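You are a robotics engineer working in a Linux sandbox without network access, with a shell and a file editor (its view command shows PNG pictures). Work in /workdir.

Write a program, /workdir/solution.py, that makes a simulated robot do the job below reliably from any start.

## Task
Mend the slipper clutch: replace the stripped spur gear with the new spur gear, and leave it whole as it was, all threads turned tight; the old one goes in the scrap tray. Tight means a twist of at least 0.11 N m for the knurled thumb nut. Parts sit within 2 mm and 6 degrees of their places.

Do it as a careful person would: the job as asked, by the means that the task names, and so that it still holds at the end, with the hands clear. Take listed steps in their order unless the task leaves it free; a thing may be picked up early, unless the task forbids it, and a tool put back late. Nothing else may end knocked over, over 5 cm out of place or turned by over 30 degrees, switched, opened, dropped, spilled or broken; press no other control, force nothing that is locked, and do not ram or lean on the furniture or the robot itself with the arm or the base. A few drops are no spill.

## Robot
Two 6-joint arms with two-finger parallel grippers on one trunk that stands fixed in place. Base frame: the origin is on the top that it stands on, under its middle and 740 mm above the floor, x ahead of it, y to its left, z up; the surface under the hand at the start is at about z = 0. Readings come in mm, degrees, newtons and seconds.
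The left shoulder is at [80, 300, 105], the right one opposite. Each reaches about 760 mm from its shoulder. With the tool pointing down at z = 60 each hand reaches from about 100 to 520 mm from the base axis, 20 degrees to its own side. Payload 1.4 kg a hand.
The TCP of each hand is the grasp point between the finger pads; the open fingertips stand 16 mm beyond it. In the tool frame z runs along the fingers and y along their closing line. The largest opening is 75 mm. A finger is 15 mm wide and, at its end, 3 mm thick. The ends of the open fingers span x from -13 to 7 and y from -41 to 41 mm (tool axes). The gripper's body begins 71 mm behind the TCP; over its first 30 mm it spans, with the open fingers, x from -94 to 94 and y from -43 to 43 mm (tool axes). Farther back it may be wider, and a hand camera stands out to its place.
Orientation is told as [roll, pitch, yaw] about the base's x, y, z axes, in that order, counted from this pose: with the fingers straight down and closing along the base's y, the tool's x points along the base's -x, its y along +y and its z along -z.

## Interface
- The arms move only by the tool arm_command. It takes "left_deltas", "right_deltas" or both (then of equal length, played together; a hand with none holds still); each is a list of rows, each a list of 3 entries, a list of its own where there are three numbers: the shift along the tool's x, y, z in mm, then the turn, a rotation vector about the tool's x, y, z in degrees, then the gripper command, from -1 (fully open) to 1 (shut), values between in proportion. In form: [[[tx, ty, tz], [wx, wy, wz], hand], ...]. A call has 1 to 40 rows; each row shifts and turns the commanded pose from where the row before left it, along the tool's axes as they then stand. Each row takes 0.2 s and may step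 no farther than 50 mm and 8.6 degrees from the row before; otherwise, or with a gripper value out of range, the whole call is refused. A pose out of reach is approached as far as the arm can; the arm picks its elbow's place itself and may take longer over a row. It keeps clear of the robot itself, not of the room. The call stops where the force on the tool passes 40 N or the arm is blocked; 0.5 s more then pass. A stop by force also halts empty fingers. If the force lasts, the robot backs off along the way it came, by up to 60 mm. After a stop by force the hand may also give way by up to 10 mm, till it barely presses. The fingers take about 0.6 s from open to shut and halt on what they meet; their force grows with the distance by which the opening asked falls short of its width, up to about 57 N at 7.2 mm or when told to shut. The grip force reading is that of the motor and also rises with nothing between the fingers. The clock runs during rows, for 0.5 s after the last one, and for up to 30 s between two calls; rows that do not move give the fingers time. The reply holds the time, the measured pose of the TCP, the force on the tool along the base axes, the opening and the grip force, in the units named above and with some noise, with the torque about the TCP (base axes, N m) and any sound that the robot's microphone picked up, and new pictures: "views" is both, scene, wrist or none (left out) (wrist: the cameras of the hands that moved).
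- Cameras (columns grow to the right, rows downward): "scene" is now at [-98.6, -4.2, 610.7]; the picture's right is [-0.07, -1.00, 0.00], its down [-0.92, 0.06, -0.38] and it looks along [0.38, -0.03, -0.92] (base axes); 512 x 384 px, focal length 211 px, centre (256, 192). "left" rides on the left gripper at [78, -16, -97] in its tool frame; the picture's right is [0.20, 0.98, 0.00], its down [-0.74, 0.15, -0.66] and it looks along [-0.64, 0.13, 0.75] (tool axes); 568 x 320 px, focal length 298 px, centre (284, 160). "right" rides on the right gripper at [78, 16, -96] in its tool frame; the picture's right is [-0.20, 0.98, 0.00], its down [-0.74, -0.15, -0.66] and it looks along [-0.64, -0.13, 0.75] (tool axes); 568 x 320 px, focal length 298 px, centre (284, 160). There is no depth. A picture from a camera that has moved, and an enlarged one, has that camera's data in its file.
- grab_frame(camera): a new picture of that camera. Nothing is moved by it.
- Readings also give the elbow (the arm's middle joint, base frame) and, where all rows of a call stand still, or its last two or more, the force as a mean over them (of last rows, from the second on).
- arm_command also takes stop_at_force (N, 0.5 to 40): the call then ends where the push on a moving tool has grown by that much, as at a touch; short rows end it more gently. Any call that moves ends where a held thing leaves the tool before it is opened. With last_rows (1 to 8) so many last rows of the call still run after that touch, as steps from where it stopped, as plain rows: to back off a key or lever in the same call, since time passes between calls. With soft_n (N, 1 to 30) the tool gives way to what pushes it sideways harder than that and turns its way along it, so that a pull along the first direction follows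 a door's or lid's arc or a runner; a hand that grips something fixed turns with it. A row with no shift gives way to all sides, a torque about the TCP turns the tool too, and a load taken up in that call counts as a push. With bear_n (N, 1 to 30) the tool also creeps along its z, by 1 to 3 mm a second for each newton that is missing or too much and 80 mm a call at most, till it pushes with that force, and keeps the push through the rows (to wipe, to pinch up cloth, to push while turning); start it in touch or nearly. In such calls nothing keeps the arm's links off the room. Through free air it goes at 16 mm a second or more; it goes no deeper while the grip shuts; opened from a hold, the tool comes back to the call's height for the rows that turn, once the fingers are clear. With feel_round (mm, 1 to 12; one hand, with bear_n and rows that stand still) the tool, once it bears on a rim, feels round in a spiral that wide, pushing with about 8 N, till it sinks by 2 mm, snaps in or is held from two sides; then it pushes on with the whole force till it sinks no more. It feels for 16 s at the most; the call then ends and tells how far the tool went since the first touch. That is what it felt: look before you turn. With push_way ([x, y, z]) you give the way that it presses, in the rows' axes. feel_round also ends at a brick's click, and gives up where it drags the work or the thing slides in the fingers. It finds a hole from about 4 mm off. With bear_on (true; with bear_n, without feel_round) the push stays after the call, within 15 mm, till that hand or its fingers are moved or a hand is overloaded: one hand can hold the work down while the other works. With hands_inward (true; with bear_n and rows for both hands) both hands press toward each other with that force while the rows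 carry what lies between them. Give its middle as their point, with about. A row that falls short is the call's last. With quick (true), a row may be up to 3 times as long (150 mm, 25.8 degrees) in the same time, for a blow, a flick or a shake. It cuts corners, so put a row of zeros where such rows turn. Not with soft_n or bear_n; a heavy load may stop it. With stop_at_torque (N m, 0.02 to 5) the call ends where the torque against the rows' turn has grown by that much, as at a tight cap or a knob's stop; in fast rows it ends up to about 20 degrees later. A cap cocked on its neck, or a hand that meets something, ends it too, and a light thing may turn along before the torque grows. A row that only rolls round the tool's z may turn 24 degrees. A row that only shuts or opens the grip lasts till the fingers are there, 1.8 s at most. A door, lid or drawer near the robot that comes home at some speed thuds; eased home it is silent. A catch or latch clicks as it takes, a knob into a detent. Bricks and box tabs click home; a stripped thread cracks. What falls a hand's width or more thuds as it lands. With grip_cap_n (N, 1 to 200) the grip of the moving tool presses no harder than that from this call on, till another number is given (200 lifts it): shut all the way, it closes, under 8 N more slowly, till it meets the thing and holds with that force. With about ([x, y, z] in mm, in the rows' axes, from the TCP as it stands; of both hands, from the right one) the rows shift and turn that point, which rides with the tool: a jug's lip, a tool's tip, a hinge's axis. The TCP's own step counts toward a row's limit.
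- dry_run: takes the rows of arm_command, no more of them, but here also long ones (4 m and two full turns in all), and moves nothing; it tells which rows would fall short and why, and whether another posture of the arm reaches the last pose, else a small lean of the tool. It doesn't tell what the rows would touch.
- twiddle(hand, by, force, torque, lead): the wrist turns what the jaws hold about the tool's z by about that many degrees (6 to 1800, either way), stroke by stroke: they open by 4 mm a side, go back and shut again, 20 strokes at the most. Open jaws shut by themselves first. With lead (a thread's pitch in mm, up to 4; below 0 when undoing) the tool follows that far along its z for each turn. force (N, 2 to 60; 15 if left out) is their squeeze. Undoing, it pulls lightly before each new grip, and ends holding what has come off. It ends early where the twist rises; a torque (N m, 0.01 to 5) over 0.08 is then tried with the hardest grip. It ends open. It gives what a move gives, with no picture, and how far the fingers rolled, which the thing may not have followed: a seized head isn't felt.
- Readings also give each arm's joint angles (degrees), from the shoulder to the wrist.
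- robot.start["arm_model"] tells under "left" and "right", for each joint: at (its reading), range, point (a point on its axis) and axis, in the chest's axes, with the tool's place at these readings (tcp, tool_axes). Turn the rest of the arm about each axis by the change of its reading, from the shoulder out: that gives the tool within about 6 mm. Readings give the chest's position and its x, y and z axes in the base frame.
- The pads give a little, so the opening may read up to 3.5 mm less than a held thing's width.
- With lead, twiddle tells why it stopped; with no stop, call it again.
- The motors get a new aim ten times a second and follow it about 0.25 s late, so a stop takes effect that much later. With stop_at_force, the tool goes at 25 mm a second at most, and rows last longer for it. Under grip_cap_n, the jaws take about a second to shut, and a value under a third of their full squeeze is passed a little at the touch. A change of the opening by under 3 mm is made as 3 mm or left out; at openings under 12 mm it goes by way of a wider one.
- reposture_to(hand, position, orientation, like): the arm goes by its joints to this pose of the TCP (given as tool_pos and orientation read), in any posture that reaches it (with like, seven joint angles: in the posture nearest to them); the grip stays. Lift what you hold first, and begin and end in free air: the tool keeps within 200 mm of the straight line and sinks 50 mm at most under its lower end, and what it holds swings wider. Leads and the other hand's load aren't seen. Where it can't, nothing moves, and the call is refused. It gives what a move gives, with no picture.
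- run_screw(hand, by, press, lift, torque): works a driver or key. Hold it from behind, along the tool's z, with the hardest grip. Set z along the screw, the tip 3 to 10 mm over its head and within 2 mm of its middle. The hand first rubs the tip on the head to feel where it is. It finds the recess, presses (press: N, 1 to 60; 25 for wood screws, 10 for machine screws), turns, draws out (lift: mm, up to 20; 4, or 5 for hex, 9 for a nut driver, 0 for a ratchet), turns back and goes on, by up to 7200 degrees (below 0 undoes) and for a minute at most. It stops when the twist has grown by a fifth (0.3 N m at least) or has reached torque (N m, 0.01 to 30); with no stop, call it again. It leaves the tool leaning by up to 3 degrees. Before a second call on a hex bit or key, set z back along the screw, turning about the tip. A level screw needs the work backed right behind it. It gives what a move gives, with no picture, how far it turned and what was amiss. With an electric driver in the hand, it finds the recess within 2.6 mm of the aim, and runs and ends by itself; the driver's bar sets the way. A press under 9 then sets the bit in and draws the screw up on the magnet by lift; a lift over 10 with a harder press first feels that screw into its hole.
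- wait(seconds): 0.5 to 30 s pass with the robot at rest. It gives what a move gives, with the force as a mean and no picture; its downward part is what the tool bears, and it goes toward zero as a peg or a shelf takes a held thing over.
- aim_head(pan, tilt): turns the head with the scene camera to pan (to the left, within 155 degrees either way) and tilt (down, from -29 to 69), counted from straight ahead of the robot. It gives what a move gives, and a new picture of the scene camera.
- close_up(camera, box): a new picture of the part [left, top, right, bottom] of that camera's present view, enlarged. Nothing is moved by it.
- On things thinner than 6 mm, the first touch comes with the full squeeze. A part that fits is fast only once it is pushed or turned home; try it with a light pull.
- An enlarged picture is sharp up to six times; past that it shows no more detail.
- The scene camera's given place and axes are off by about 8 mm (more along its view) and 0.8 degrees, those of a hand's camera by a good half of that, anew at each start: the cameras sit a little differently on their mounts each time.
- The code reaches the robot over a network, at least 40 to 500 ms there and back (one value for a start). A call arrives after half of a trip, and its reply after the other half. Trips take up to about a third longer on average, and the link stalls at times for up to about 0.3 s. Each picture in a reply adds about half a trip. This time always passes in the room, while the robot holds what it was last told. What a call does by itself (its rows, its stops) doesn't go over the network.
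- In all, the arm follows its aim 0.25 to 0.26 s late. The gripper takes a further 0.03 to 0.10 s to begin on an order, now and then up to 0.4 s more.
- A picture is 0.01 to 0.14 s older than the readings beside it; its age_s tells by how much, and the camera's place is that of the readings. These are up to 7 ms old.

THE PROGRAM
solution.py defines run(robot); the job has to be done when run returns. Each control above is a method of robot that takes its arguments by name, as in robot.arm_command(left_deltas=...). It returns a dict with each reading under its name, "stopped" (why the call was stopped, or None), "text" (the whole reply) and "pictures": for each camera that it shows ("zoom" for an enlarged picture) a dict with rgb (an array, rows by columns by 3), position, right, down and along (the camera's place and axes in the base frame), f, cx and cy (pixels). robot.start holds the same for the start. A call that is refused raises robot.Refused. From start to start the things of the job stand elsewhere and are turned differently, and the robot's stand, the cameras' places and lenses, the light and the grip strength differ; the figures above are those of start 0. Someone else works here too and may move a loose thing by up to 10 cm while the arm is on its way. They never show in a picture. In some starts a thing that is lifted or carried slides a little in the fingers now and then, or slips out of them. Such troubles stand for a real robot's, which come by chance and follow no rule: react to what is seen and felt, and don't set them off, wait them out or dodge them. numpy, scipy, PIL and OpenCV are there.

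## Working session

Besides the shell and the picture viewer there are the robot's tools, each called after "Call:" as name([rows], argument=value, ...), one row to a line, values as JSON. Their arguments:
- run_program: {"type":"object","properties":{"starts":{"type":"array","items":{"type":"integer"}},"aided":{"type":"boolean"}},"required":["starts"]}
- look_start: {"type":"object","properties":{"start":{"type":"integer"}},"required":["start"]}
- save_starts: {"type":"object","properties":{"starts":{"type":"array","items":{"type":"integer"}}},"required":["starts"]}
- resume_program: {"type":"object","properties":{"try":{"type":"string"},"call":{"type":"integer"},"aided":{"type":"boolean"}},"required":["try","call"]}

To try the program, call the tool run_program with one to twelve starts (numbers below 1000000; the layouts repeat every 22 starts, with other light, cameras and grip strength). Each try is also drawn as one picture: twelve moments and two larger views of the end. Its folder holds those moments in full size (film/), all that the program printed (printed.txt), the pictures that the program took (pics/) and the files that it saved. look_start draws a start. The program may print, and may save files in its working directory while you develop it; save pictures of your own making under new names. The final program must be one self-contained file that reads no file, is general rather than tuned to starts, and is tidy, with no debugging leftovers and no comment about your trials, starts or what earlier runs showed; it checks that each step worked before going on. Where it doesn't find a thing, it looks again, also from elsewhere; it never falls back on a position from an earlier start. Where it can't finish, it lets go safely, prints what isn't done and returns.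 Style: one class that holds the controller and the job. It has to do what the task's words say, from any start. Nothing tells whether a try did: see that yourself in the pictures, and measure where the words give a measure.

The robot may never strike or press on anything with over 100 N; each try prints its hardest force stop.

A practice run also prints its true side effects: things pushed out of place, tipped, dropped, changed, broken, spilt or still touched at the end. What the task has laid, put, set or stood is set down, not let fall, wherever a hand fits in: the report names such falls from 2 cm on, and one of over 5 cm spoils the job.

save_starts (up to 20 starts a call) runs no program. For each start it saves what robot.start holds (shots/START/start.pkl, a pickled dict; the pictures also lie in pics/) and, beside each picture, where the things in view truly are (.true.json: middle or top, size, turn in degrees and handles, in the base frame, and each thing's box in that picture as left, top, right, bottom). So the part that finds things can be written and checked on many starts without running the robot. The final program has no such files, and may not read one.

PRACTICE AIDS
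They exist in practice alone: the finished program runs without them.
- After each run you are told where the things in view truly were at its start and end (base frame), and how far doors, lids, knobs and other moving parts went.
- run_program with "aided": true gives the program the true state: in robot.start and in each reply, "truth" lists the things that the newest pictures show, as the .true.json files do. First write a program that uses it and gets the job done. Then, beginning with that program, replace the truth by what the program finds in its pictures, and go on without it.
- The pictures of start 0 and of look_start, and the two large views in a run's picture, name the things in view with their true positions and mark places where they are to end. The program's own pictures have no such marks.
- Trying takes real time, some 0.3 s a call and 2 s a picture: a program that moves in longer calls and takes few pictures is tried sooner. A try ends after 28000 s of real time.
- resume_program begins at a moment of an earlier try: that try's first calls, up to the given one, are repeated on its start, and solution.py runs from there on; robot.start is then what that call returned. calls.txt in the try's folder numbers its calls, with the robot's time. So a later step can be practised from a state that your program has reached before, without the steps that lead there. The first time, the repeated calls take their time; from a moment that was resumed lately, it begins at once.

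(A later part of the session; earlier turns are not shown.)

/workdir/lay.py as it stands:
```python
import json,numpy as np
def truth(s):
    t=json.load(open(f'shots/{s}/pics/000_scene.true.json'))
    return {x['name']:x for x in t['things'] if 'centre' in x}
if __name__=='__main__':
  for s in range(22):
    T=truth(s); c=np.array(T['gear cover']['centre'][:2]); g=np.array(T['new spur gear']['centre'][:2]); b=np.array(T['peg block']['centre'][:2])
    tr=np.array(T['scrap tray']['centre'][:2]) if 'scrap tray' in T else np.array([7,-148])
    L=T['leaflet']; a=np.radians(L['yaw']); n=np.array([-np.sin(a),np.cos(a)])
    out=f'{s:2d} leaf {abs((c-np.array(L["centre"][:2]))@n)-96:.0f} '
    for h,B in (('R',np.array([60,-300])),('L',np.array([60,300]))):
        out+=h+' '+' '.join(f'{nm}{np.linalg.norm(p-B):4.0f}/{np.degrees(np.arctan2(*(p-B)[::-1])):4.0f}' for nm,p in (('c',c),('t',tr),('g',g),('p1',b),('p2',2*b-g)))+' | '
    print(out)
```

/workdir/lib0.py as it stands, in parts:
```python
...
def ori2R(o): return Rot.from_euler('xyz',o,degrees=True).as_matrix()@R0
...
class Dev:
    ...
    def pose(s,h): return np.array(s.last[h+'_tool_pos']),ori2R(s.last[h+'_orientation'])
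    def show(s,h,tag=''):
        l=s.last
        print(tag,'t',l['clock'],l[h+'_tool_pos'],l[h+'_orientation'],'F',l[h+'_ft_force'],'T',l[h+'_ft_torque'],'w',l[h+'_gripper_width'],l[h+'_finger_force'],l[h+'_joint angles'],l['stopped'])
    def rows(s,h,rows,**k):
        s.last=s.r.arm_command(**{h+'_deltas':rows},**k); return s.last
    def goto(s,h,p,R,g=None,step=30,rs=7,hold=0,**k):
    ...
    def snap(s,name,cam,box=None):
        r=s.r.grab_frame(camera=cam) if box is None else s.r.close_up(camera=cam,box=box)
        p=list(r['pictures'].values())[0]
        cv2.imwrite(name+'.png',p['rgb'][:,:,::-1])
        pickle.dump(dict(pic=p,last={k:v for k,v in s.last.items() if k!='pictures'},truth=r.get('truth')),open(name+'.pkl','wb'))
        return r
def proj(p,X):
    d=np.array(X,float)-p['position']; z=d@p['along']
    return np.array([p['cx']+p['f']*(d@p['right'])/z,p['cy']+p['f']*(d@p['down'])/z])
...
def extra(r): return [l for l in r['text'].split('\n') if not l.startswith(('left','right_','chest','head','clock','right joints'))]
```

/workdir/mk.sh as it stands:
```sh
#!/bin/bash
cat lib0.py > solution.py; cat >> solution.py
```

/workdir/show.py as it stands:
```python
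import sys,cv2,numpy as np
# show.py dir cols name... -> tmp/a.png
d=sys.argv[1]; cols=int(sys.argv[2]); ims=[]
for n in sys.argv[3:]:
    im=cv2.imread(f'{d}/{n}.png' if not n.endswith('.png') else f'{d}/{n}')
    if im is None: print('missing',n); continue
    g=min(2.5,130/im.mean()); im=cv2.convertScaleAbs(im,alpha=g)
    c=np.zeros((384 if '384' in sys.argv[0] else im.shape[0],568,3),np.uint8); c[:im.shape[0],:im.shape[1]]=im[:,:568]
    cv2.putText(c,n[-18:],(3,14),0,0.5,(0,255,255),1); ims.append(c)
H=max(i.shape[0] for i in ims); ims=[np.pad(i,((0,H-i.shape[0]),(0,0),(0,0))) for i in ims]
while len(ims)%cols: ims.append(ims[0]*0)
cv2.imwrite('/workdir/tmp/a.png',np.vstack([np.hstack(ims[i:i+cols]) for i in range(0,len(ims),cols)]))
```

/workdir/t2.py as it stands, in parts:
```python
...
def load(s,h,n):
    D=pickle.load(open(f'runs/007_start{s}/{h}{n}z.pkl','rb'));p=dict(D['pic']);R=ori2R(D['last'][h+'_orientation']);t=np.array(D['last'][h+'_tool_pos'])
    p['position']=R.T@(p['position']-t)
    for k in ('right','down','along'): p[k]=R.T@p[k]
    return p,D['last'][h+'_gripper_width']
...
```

View /workdir/tmp/a.png

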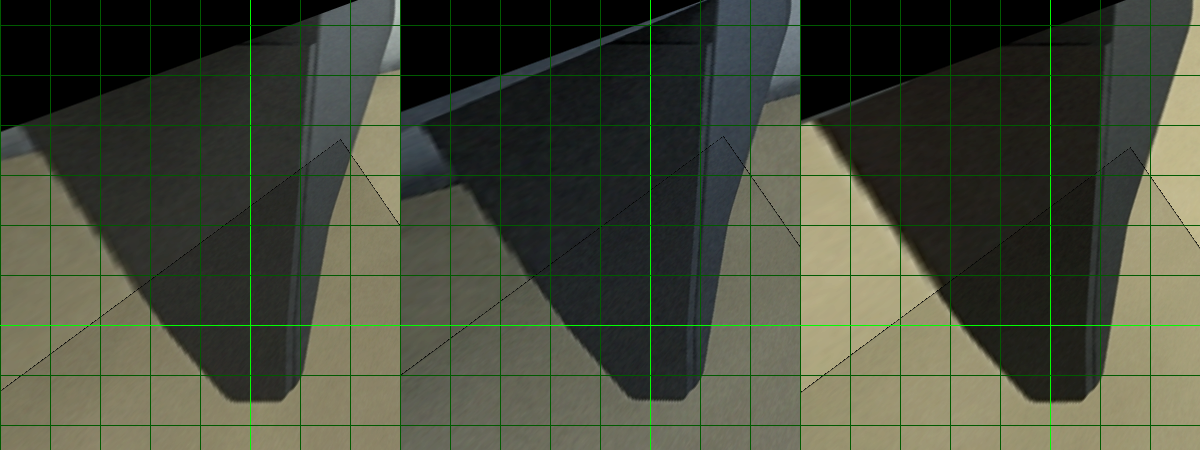

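```bash
cd /workdir
cat >> lib0.py <<'EOF'
from scipy.optimize import least_squares
def toolview(d,r,h,off):
    p=dict(list(r['pictures'].values())[0]); t,R=d.pose(h)
    p['position']=R.T@(p['position']-t)-np.array(off)
    for k in ('right','down','along'): p[k]=R.T@p[k]
    return p
def projn(p,X):
    d=X-p['position']; z=d@p['along']
    return np.stack([p['cx']+p['f']*(d@p['right'])/z,p['cy']+p['f']*(d@p['down'])/z],-1)
def rednut(p,x0):
    g=cv2.GaussianBlur(p['rgb'].astype(np.float32),(0,0),1)
    m=((g[...,0]-g[...,1])/(g[...,0]+g[...,1]+10)>0.38).astype(np.uint8)
    m=cv2.morphologyEx(m,cv2.MORPH_OPEN,np.ones((3,3)))
    n,l,st,c=cv2.connectedComponentsWithStats(m); u=projn(p,np.array(x0,float))
    i=min([i for i in range(1,n) if st[i,4]>1500],key=lambda i:np.linalg.norm(c[i]-u))
    P=np.argwhere(l==i)[:,::-1]+0.5; a=np.linspace(0,2*np.pi,48,endpoint=False); N=np.stack([np.cos(a),np.sin(a)],1)
    sup=(P@N.T).max(0); a=np.linspace(0,2*np.pi,90); C=np.stack([10*np.cos(a),10*np.sin(a),0*a],1); C=np.vstack([C+[0,0,4.5],C-[0,0,4.5]])
    r=least_squares(lambda x:(projn(p,C+x)@N.T).max(0)-sup,x0); return r.x,np.abs(r.fun).mean()
EOF
./mk.sh <<'EOF'
def run(robot):
    np.set_printoptions(precision=1,suppress=True)
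    d=Dev(robot); h='right'; off=(4,6.1,-7.5)
    d.last=robot.wait(seconds=0.5)
    for k in range(2): d.goto(h,(315,-131,145),ori2R([0,0,0]))
    x=[0,0,35]
    for zz in (25,16,9.5,9.5):
        r=d.snap('n',h,[160,20,420,166]); x,e=rednut(toolview(d,r,h,off),x); print(x,e)
        d.rows(h,[[(x-[1,0,zz]).tolist(),[0,0,0],-0.1]]*1+[[[0,0,0],[0,0,0],-0.1]]); x=[1,0,zz]; d.show(h)
    d.snap('n',h,[160,50,420,196])
    for k in range(4):
        r=robot.twiddle(hand=h,by=-360,force=20,lead=-0.8); d.last=r; d.show(h); print(extra(r))
        r=d.snap(f'n{k}',h,[160,50,420,196]); print([t for t in r['truth'] if 'nut' in t['name']])
        if d.last[h+'_gripper_width']<21: break
EOF
```

```text
(no output)
```

Call:
resume_program(try="runs/006_start1", call=70, aided=true)

```text
start 1: the program ran to its end; ended at 222 s after 20 calls; force stops 0; side effects: none; picture: runs/008_start1/film.png
truly, at the start (base frame, mm): new spur gear middle [60.0, -106.0, 24.0], turned -39.0 degrees; gear cover middle [320.0, -136.0, 92.0], turned -45.0 degrees; scrap tray top [467.0, -311.0, 4.0], turned -45.0 degrees; scrap tray middle [467.0, -311.0, 13.0], turned -45.0 degrees; leaflet middle [509.0, 35.0, 133.0], turned -48.0 degrees; peg block middle [101.0, -139.0, 13.0], turned -39.0 degrees
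truly, at the end (base frame, mm): new spur gear middle [60.0, -106.0, 24.0], turned -39.0 degrees; slipper plate middle [315.0, -131.0, 86.0], turned 50.0 degrees; slipper spring middle [315.0, -131.0, 99.0], turned 50.0 degrees; knurled thumb nut middle [315.0, -131.0, 114.0], turned -65.0 degrees; gear cover middle [263.0, -296.0, 29.0], turned -45.0 degrees; stripped spur gear middle [314.0, -131.0, 76.0], turned -43.0 degrees; scrap tray top [467.0, -311.0, 4.0], turned -45.0 degrees; peg block middle [101.0, -139.0, 13.0], turned -39.0 degrees; leaflet middle [509.0, 35.0, 133.0], turned -48.0 degrees; scrap tray middle [467.0, -311.0, 13.0], turned -45.0 degrees
[ 0.2  4.9 41. ] 0.666294641377414
 t 63.5 [316.6, -124.4, 128.5] [0.1, 0.1, -0.3] F [-2.1, -2.1, -1.4] T [0.01, 0.01, 0.03] w 63.1 0.1 [30.2, 16.8, 0.0, 84.5, 78.7, 89.9, 30.5] None
[ 1.6 -0.9 24.4] 0.8195092834805507
 t 64.6 [315.9, -124.7, 119.9] [-0.1, 0.3, -0.3] F [-3.0, -2.1, -1.4] T [0.05, -0.02, 0.03] w 45.1 0.1 [30.2, 16.8, 0.0, 86.5, 77.0, 89.9, 30.5] None
[ 1.4 -1.  14.8] 0.5448835707380159
 t 65.8 [315.5, -125.4, 115.2] [-0.1, 0.5, -0.3] F [1.2, 1.0, 0.6] T [0.0, 0.02, -0.02] w 41.1 0.1 [30.1, 16.7, 0.0, 87.6, 76.1, 89.9, 30.5] None
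[ 0.6 -0.9 10. ] 0.5950196978986965
 t 67.0 [315.6, -126.8, 114.9] [-0.1, 0.5, -0.4] F [0.0, 0.1, 0.2] T [0.0, 0.01, -0.01] w 41.1 0.1 [29.9, 16.7, 0.0, 87.8, 76.0, 89.9, 30.3] None
 t 105.1 [313.2, -125.7, 111.7] [0.4, -0.2, -1.3] F [0.9, 0.2, -0.7] T [-0.01, 0.0, -0.02] w 31.2 0.2 [30.1, 15.4, 0.0, 90.0, 74.2, 89.8, 31.4] None
['fingers rolled: -360.0', 'strokes: 4']
[{'name': 'knurled thumb nut', 'centre': [315.0, -131.0, 112.0], 'size': [20.0, 20.0, 10.0], 'yaw': -50.0, 'tilt': 0, 'foot_top_z': [107.0, 117.0]}]
 t 143.9 [313.4, -126.1, 108.6] [0.5, 0.3, -2.4] F [-0.1, 0.0, -0.5] T [0.0, 0.0, -0.01] w 30.8 0.1 [29.8, 15.7, 0.0, 90.5, 73.8, 89.5, 32.2] None
['fingers rolled: -360.0', 'strokes: 4']
[{'name': 'knurled thumb nut', 'centre': [315.0, -131.0, 112.0], 'size': [20.0, 20.0, 10.0], 'yaw': -58.0, 'tilt': 0, 'foot_top_z': [107.0, 117.0]}]
 t 182.9 [313.9, -126.4, 106.2] [0.5, -0.2, -3.5] F [0.4, 0.3, 0.8] T [-0.02, 0.02, 0.0] w 30.4 0.0 [29.7, 15.3, 0.0, 91.4, 72.8, 89.7, 33.2] None
['fingers rolled: -360.0', 'strokes: 4']
[{'name': 'knurled thumb nut', 'centre': [315.0, -131.0, 113.0], 'size': [20.0, 20.0, 10.0], 'yaw': -62.0, 'tilt': 0, 'foot_top_z': [108.0, 118.0]}]
 t 222.1 [313.4, -126.3, 102.8] [0.5, 0.2, -4.2] F [-0.2, -1.0, -0.2] T [-0.04, 0.02, 0.01] w 29.7 0.1 [29.6, 15.5, 0.0, 92.0, 72.4, 89.5, 33.8] None
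['fingers rolled: -360.0', 'strokes: 4']
[{'name': 'knurled thumb nut', 'centre': [315.0, -131.0, 114.0], 'size': [20.0, 20.0, 10.0], 'yaw': -65.0, 'tilt': 0, 'foot_top_z': [109.0, 119.0]}]
```

```bash
cd /workdir; ./mk.sh <<'EOF'
def run(robot):
    np.set_printoptions(precision=1,suppress=True)
    d=Dev(robot); h='right'; off=(4,6.1,-7.5)
    d.last=robot.wait(seconds=0.5)
    x=[0,0,-3]
    for k in range(8):
        for j in range(2):
            r=d.snap('n',h,[160,70,420,216]); x,e=rednut(toolview(d,r,h,off),x); print(x)
            d.rows(h,[[(x-[1,0,7]).tolist(),[0,0,0],0.1]]*1+[[[0,0,0],[0,0,0],0.1]]); x=[1,0,7]
        d.show(h)
        r=robot.twiddle(hand=h,by=-360,force=20,lead=-0.8); d.last=r; d.show(h); print(extra(r))
        r=d.snap(f'n{k}',h,[160,50,420,196]); print([(t['centre'],t['yaw'],t['tilt']) for t in r['truth'] if 'nut' in t['name']])
        if d.last[h+'_gripper_width']<21: break
    d.snap('s','scene',[230,90,315,154])
EOF
```

```text
(no output)
```

Call:
resume_program(try="runs/008_start1", call=90, aided=true)

```text
start 1: the program ran to its end; ended at 347 s after 20 calls; force stops 0; side effects: sl spring is still touched; picture: runs/009_start1/film.png
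truly, at the start (base frame, mm): new spur gear middle [60.0, -106.0, 24.0], turned -39.0 degrees; gear cover middle [320.0, -136.0, 92.0], turned -45.0 degrees; scrap tray top [467.0, -311.0, 4.0], turned -45.0 degrees; scrap tray middle [467.0, -311.0, 13.0], turned -45.0 degrees; leaflet middle [509.0, 35.0, 133.0], turned -48.0 degrees; peg block middle [101.0, -139.0, 13.0], turned -39.0 degrees
truly, at the end (base frame, mm): new spur gear middle [60.0, -106.0, 24.0], turned -39.0 degrees; slipper plate middle [315.0, -131.0, 86.0], turned 51.0 degrees; slipper spring middle [315.0, -131.0, 99.0], turned 52.0 degrees; knurled thumb nut middle [504.0, -141.0, 5.0], turned -19.0 degrees; gear cover middle [263.0, -296.0, 29.0], turned -45.0 degrees; stripped spur gear middle [314.0, -131.0, 76.0], turned -43.0 degrees; scrap tray top [467.0, -311.0, 4.0], turned -45.0 degrees; peg block middle [101.0, -139.0, 13.0], turned -39.0 degrees; leaflet middle [509.0, 35.0, 133.0], turned -48.0 degrees; scrap tray middle [467.0, -311.0, 13.0], turned -45.0 degrees
[-1.1 -0.8 -7.1]
[-1.  -0.1  7.1]
 t 225.6 [316.9, -126.8, 116.8] [0.6, 0.0, -4.3] F [-1.8, -0.3, -0.8] T [0.02, -0.03, -0.02] w 33.9 0.1 [29.2, 15.8, 0.0, 88.4, 75.5, 89.5, 33.5] None
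 t 264.2 [313.1, -126.0, 113.9] [0.7, 0.7, -5.2] F [0.5, 1.0, -0.5] T [0.01, 0.02, 0.0] w 31.0 0.1 [29.3, 15.5, 0.0, 89.6, 75.1, 89.1, 34.5] None
['fingers rolled: -360.0', 'strokes: 4']
[([315.0, -131.0, 115.0], -65.0, 0)]
[-2.2 -0.8  4.4]
[ 0.7 -1.3  6.9]
 t 266.7 [317.0, -127.7, 116.6] [0.8, 0.5, -5.3] F [-2.0, -0.7, -0.3] T [-0.03, -0.01, -0.02] w 34.1 0.1 [28.8, 15.8, 0.0, 88.5, 75.6, 89.1, 34.1] None
 t 305.6 [312.4, -125.6, 114.0] [0.7, 0.8, -5.6] F [0.4, 0.0, 0.0] T [-0.02, 0.02, 0.01] w 31.0 0.1 [29.4, 15.5, 0.0, 89.6, 75.2, 88.9, 34.9] None
['fingers rolled: -360.0', 'strokes: 4']
[([315.0, -131.0, 116.0], -65.0, 0)]
[-2.4 -0.8  3.2]
[ 0.6 -0.9  7.9]
 t 308.0 [316.1, -127.4, 117.4] [0.8, 0.7, -5.6] F [-0.3, 0.2, 0.1] T [-0.04, -0.01, -0.02] w 34.1 0.0 [28.8, 15.9, 0.0, 88.2, 76.0, 88.9, 34.4] None
 t 346.9 [314.5, -126.8, 112.5] [0.3, 1.0, -45.7] F [0.3, 0.3, 0.8] T [-0.01, 0.04, -0.01] w 11.7 23.1 [25.8, 10.2, 0.0, 96.5, 73.4, 88.9, 71.5] the grip shut on nothing
['fingers rolled: -320.0', 'strokes: 3', 'stopped: the grip shut on nothing']
[([504.0, -141.0, 5.0], -19.0, 0)]
```

```bash
cd /workdir; python3 show.py runs/009_start1 2 n0 n1 n2 s; grep -n twiddle runs/009_start1/calls.txt
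```

```text
83:83 105.1 s twiddle
85:85 143.9 s twiddle
87:87 182.9 s twiddle
89:89 222.1 s twiddle
96:96 264.2 s twiddle
102:102 305.6 s twiddle
108:108 346.9 s twiddle
```

View /workdir/tmp/a.png

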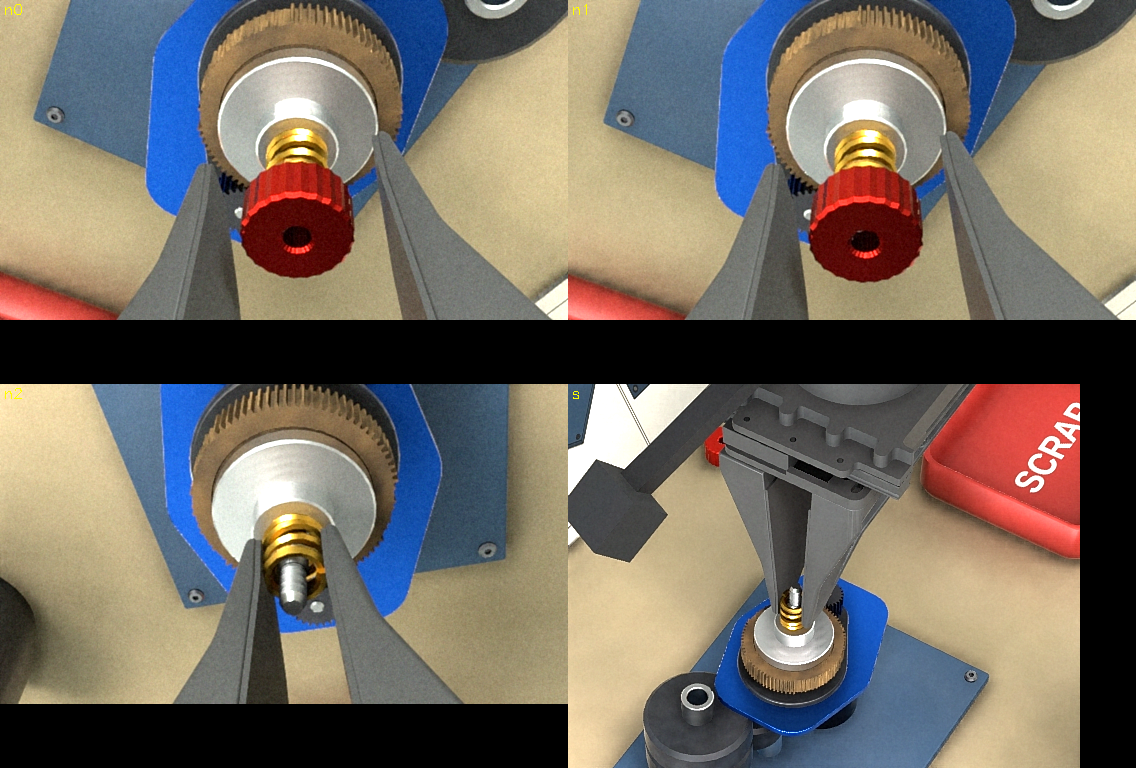

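```bash
cd /workdir
cat > t4.py <<'EOF'
from lib0 import *
np.set_printoptions(precision=2,suppress=True,linewidth=150)
# point features: screws near(-y)/far, tube, pinion, nut top centre
V={}
def P(n): return pickle.load(open(f'runs/006_start1/{n}.pkl','rb'))['pic']
obs={'s':{'s_mm':(30.5,331),'s_pm':(403,202),'nut':(228,110.5),'tube':(129,223),'pin':(260,119)},
'v0z':{'s_pp':(726-568,226),'tip':(922-568,197),'tube':(1098-568,164),'pin':(798-568,151)},
'v1z':{'s_pp':(1280-1136,211),'tip':(1489-1136,204),'pin':(1354-1136,145),'tube':(1681-1136,157)},
'v2z':{'s_pp':(706-568,543-384),'tip':(914-568,608-384),'pin':(785-568,526-384)},
'v4z':{'s_pm':(57,826-768),'tip':(343,973-768),'pin':(268,953-768),'tube':(533,772-768)},
'v5z':{'s_pm':(767-568,925-768),'s_pp':(1068-568,882-768),'tip':(891-568,962-768)},
'v2':{'s_pm':(191,411-384),'s_pp':(238,533-384),'tip':(319,558-384),'pin':(269,526-384)},
'v0':{'s_pp':(236,107),'tip':(312,96),'tube':(380,83),'pin':(264,77)}}
Rc=Rot.from_euler('z',-45,degrees=True).as_matrix(); o=np.array([314.7,-130.7,0])
grp={'s':0,'v0z':1,'v0':1,'v1z':2,'v2z':3,'v2':3,'v4z':4,'v5z':5}
pics={n:P(n) for n in obs}
def cam(n,x):
    p=dict(pics[n]); dR=Rot.from_rotvec(x[3:],degrees=True).as_matrix()
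    p['position']=Rc.T@(p['position']+x[:3]-o)
    for k in ('right','down','along'): p[k]=Rc.T@dR@p[k]
    return p
def pts(m): return {'s_mm':[m[0],m[2],5],'s_pm':[m[1],m[2],5],'s_pp':[m[1],m[3],5],'nut':[0,0,116],'tip':[0,0,114],'tube':m[4:7],'pin':[m[7],0,m[8]]}
def res(x):
    m=x[:9];r=[];X=pts(m)
    for n in obs:
        p=cam(n,x[9+6*grp[n]:15+6*grp[n]])
        for k,uv in obs[n].items(): r+=list(proj(p,X[k])-uv)
    c=x[9:].reshape(-1,6); r+=list((c/[8,8,8,2,2,2]).ravel())+list(((c[2:]-c[1])/[3,3,3,.7,.7,.7]).ravel())+list(c[0]/[5,5,5,.5,.5,.5])
    return np.array(r)
r=least_squares(res,np.r_[-90,70,-55,55,-50,10,60,27,83,np.zeros(36)]); print(r.x[:9]);print(r.x[9:].reshape(-1,6)); print(r.fun[:58])
cams={n:cam(n,r.x[9+6*grp[n]:15+6*grp[n]]) for n in obs}; pickle.dump(cams,open('tmp/cams.pkl','wb'))
out=[]
for n,z,S,ext in (('s',63,4,(-70,60,-55,55)),('v2z',63,4,(-70,60,-55,55)),('v0z',63,4,(-70,60,-55,55)),('s',4,2.6,(-110,90,-85,85)),('v2',4,2.6,(-110,90,-85,85)),('v4z',63,4,(-70,60,-55,55))):
    X,Y=np.meshgrid(ext[0]+np.arange(520)/S,ext[3]-np.arange(440)/S); p=cams[n]
    uv=projn(p,np.stack([X,Y,X*0+z],-1)).astype(np.float32)
    a=cv2.convertScaleAbs(cv2.remap(p['rgb'][:,:,::-1].copy(),uv[...,0],uv[...,1],1),alpha=1.5)
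    for xx in range(-100,100,10): 
        for yy in range(-80,81,10): cv2.circle(a,(int((xx-ext[0])*S),int((ext[3]-yy)*S)),1+(xx==0 or yy==0),(0,255,0),-1)
    out.append(a)
cv2.imwrite('tmp/a.png',np.vstack([np.hstack(out[:3]),np.hstack(out[3:])]))
EOF
python3 t4.py
```

```text
[-75.91 139.93  -9.85 140.67 -39.49   4.37  82.87  32.99 100.04]
[[-28.08 -54.66 -16.56 -12.66  -0.22  21.27]
 [-52.5  -12.01 -10.96  -7.15 -22.95   7.91]
 [-45.27 -12.81  -7.35  -7.02 -22.04   7.46]
 [-22.89  -2.5  -27.03  -8.82 -21.56   5.64]
 [-32.28 -27.01 -41.79  -5.9  -19.91  10.35]
 [-70.55 -15.2  -30.05  -4.28 -20.54  12.83]]
[ 11.71  24.13 -12.37 -15.9   -5.83  12.96  -5.77 -24.11  12.35   2.65  -6.     1.59  -9.18   7.2    5.71  -5.02   7.21  -3.41  -2.59   0.85  -9.36
   3.22   8.63  -0.4    2.73  -3.4   -1.6   -2.15  -0.99  -1.74   1.53   1.03   6.31  -2.57  14.43  -5.01 -14.79   6.59  -5.31   0.2    0.56   2.08
   2.05  -1.34  -1.97  -1.05   1.09   4.44  -0.27  -0.2   -0.38   0.32   0.56   1.55  -2.15   1.19  -3.42   3.13]
```

View /workdir/tmp/a.png

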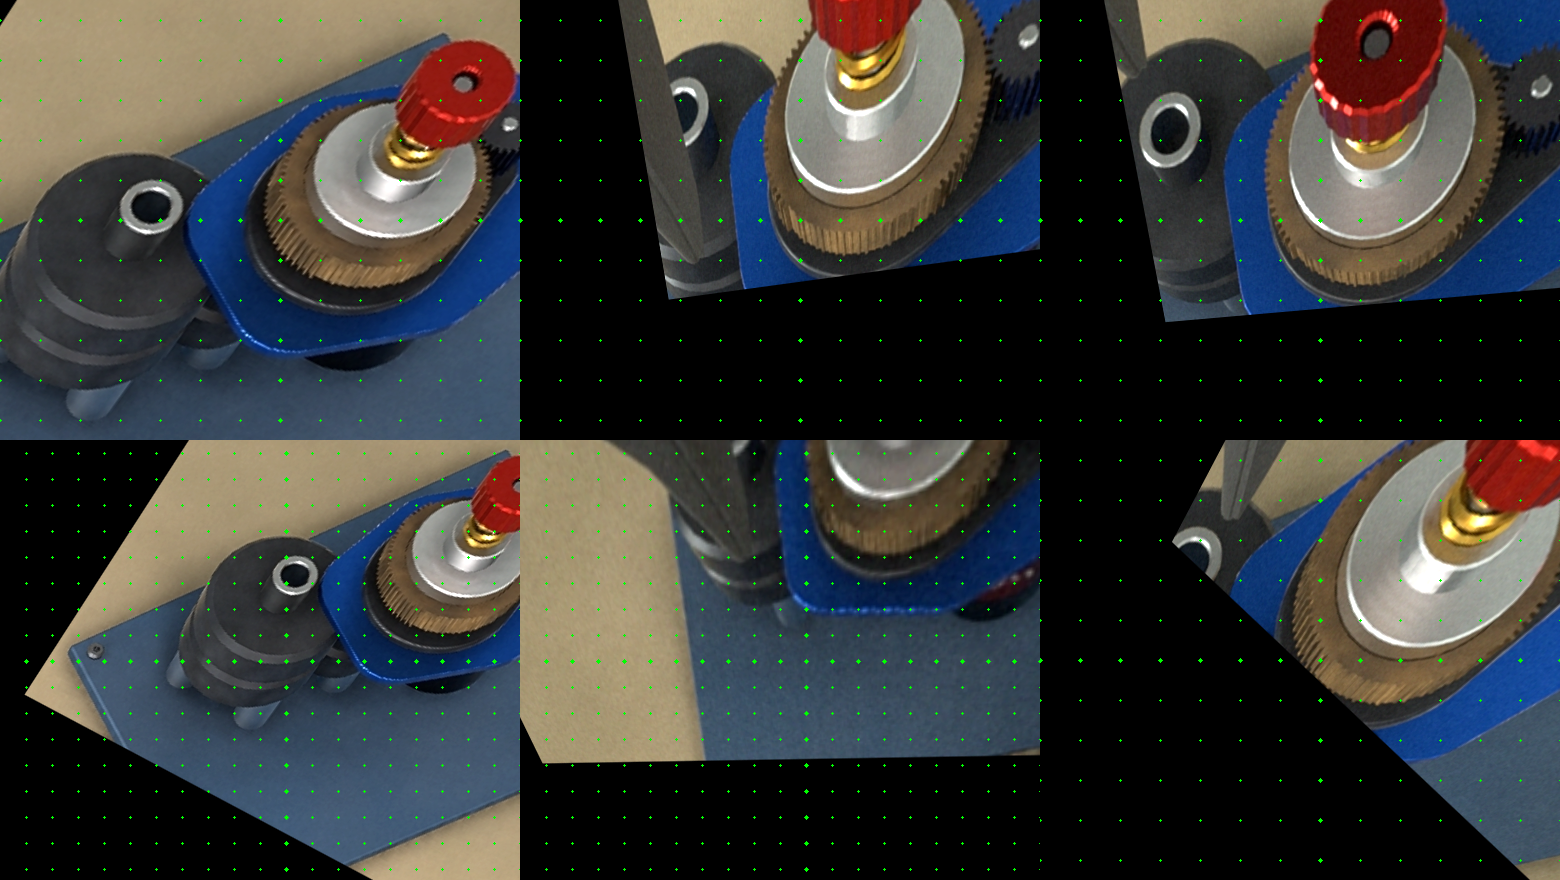

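```bash
cd /workdir; sed -i "s/'s_mm':(30.5,331)/'s_mp':(30.5,331)/; s/'s_mm':\[m\[0\],m\[2\],5\]/'s_mp':[m[0],m[3],5]/" t4.py; python3 t4.py
```

```text
[-78.78  78.41 -56.2   56.58 -42.99  22.02  72.31  28.82  80.55]
[[ 2.21 -1.73  2.74  0.58 -0.15 -0.83]
 [ 7.46 -4.53 -0.94 -1.83 -0.61 -0.7 ]
 [ 7.98 -3.34 -1.28 -1.85 -0.3  -0.69]
 [ 6.8  -4.09 -0.94 -2.02 -0.42 -0.21]
 [ 1.97 -7.54 -2.18 -2.29 -0.26  0.3 ]
 [-0.4  -5.45 -6.15 -2.69 -0.12 -0.54]]
[-0.53 -0.42  0.19  0.51  0.13 -0.76  0.55 -0.09 -0.35  0.75 -0.13 -0.47 -0.47 -0.01  0.09  0.26  0.18 -0.56  0.39 -0.13  0.48  0.2  -0.53 -0.16
 -0.31  0.02  0.02 -0.41 -0.03 -0.59 -0.03  0.16  0.14  0.32 -0.23  0.13  0.01 -0.01  0.03 -0.46  0.22  0.64 -0.1  -0.11 -0.23 -0.42 -0.4  -0.1
  0.41  0.44  0.12  0.67  0.05  1.11  0.13  0.39 -0.05  0.34]
```

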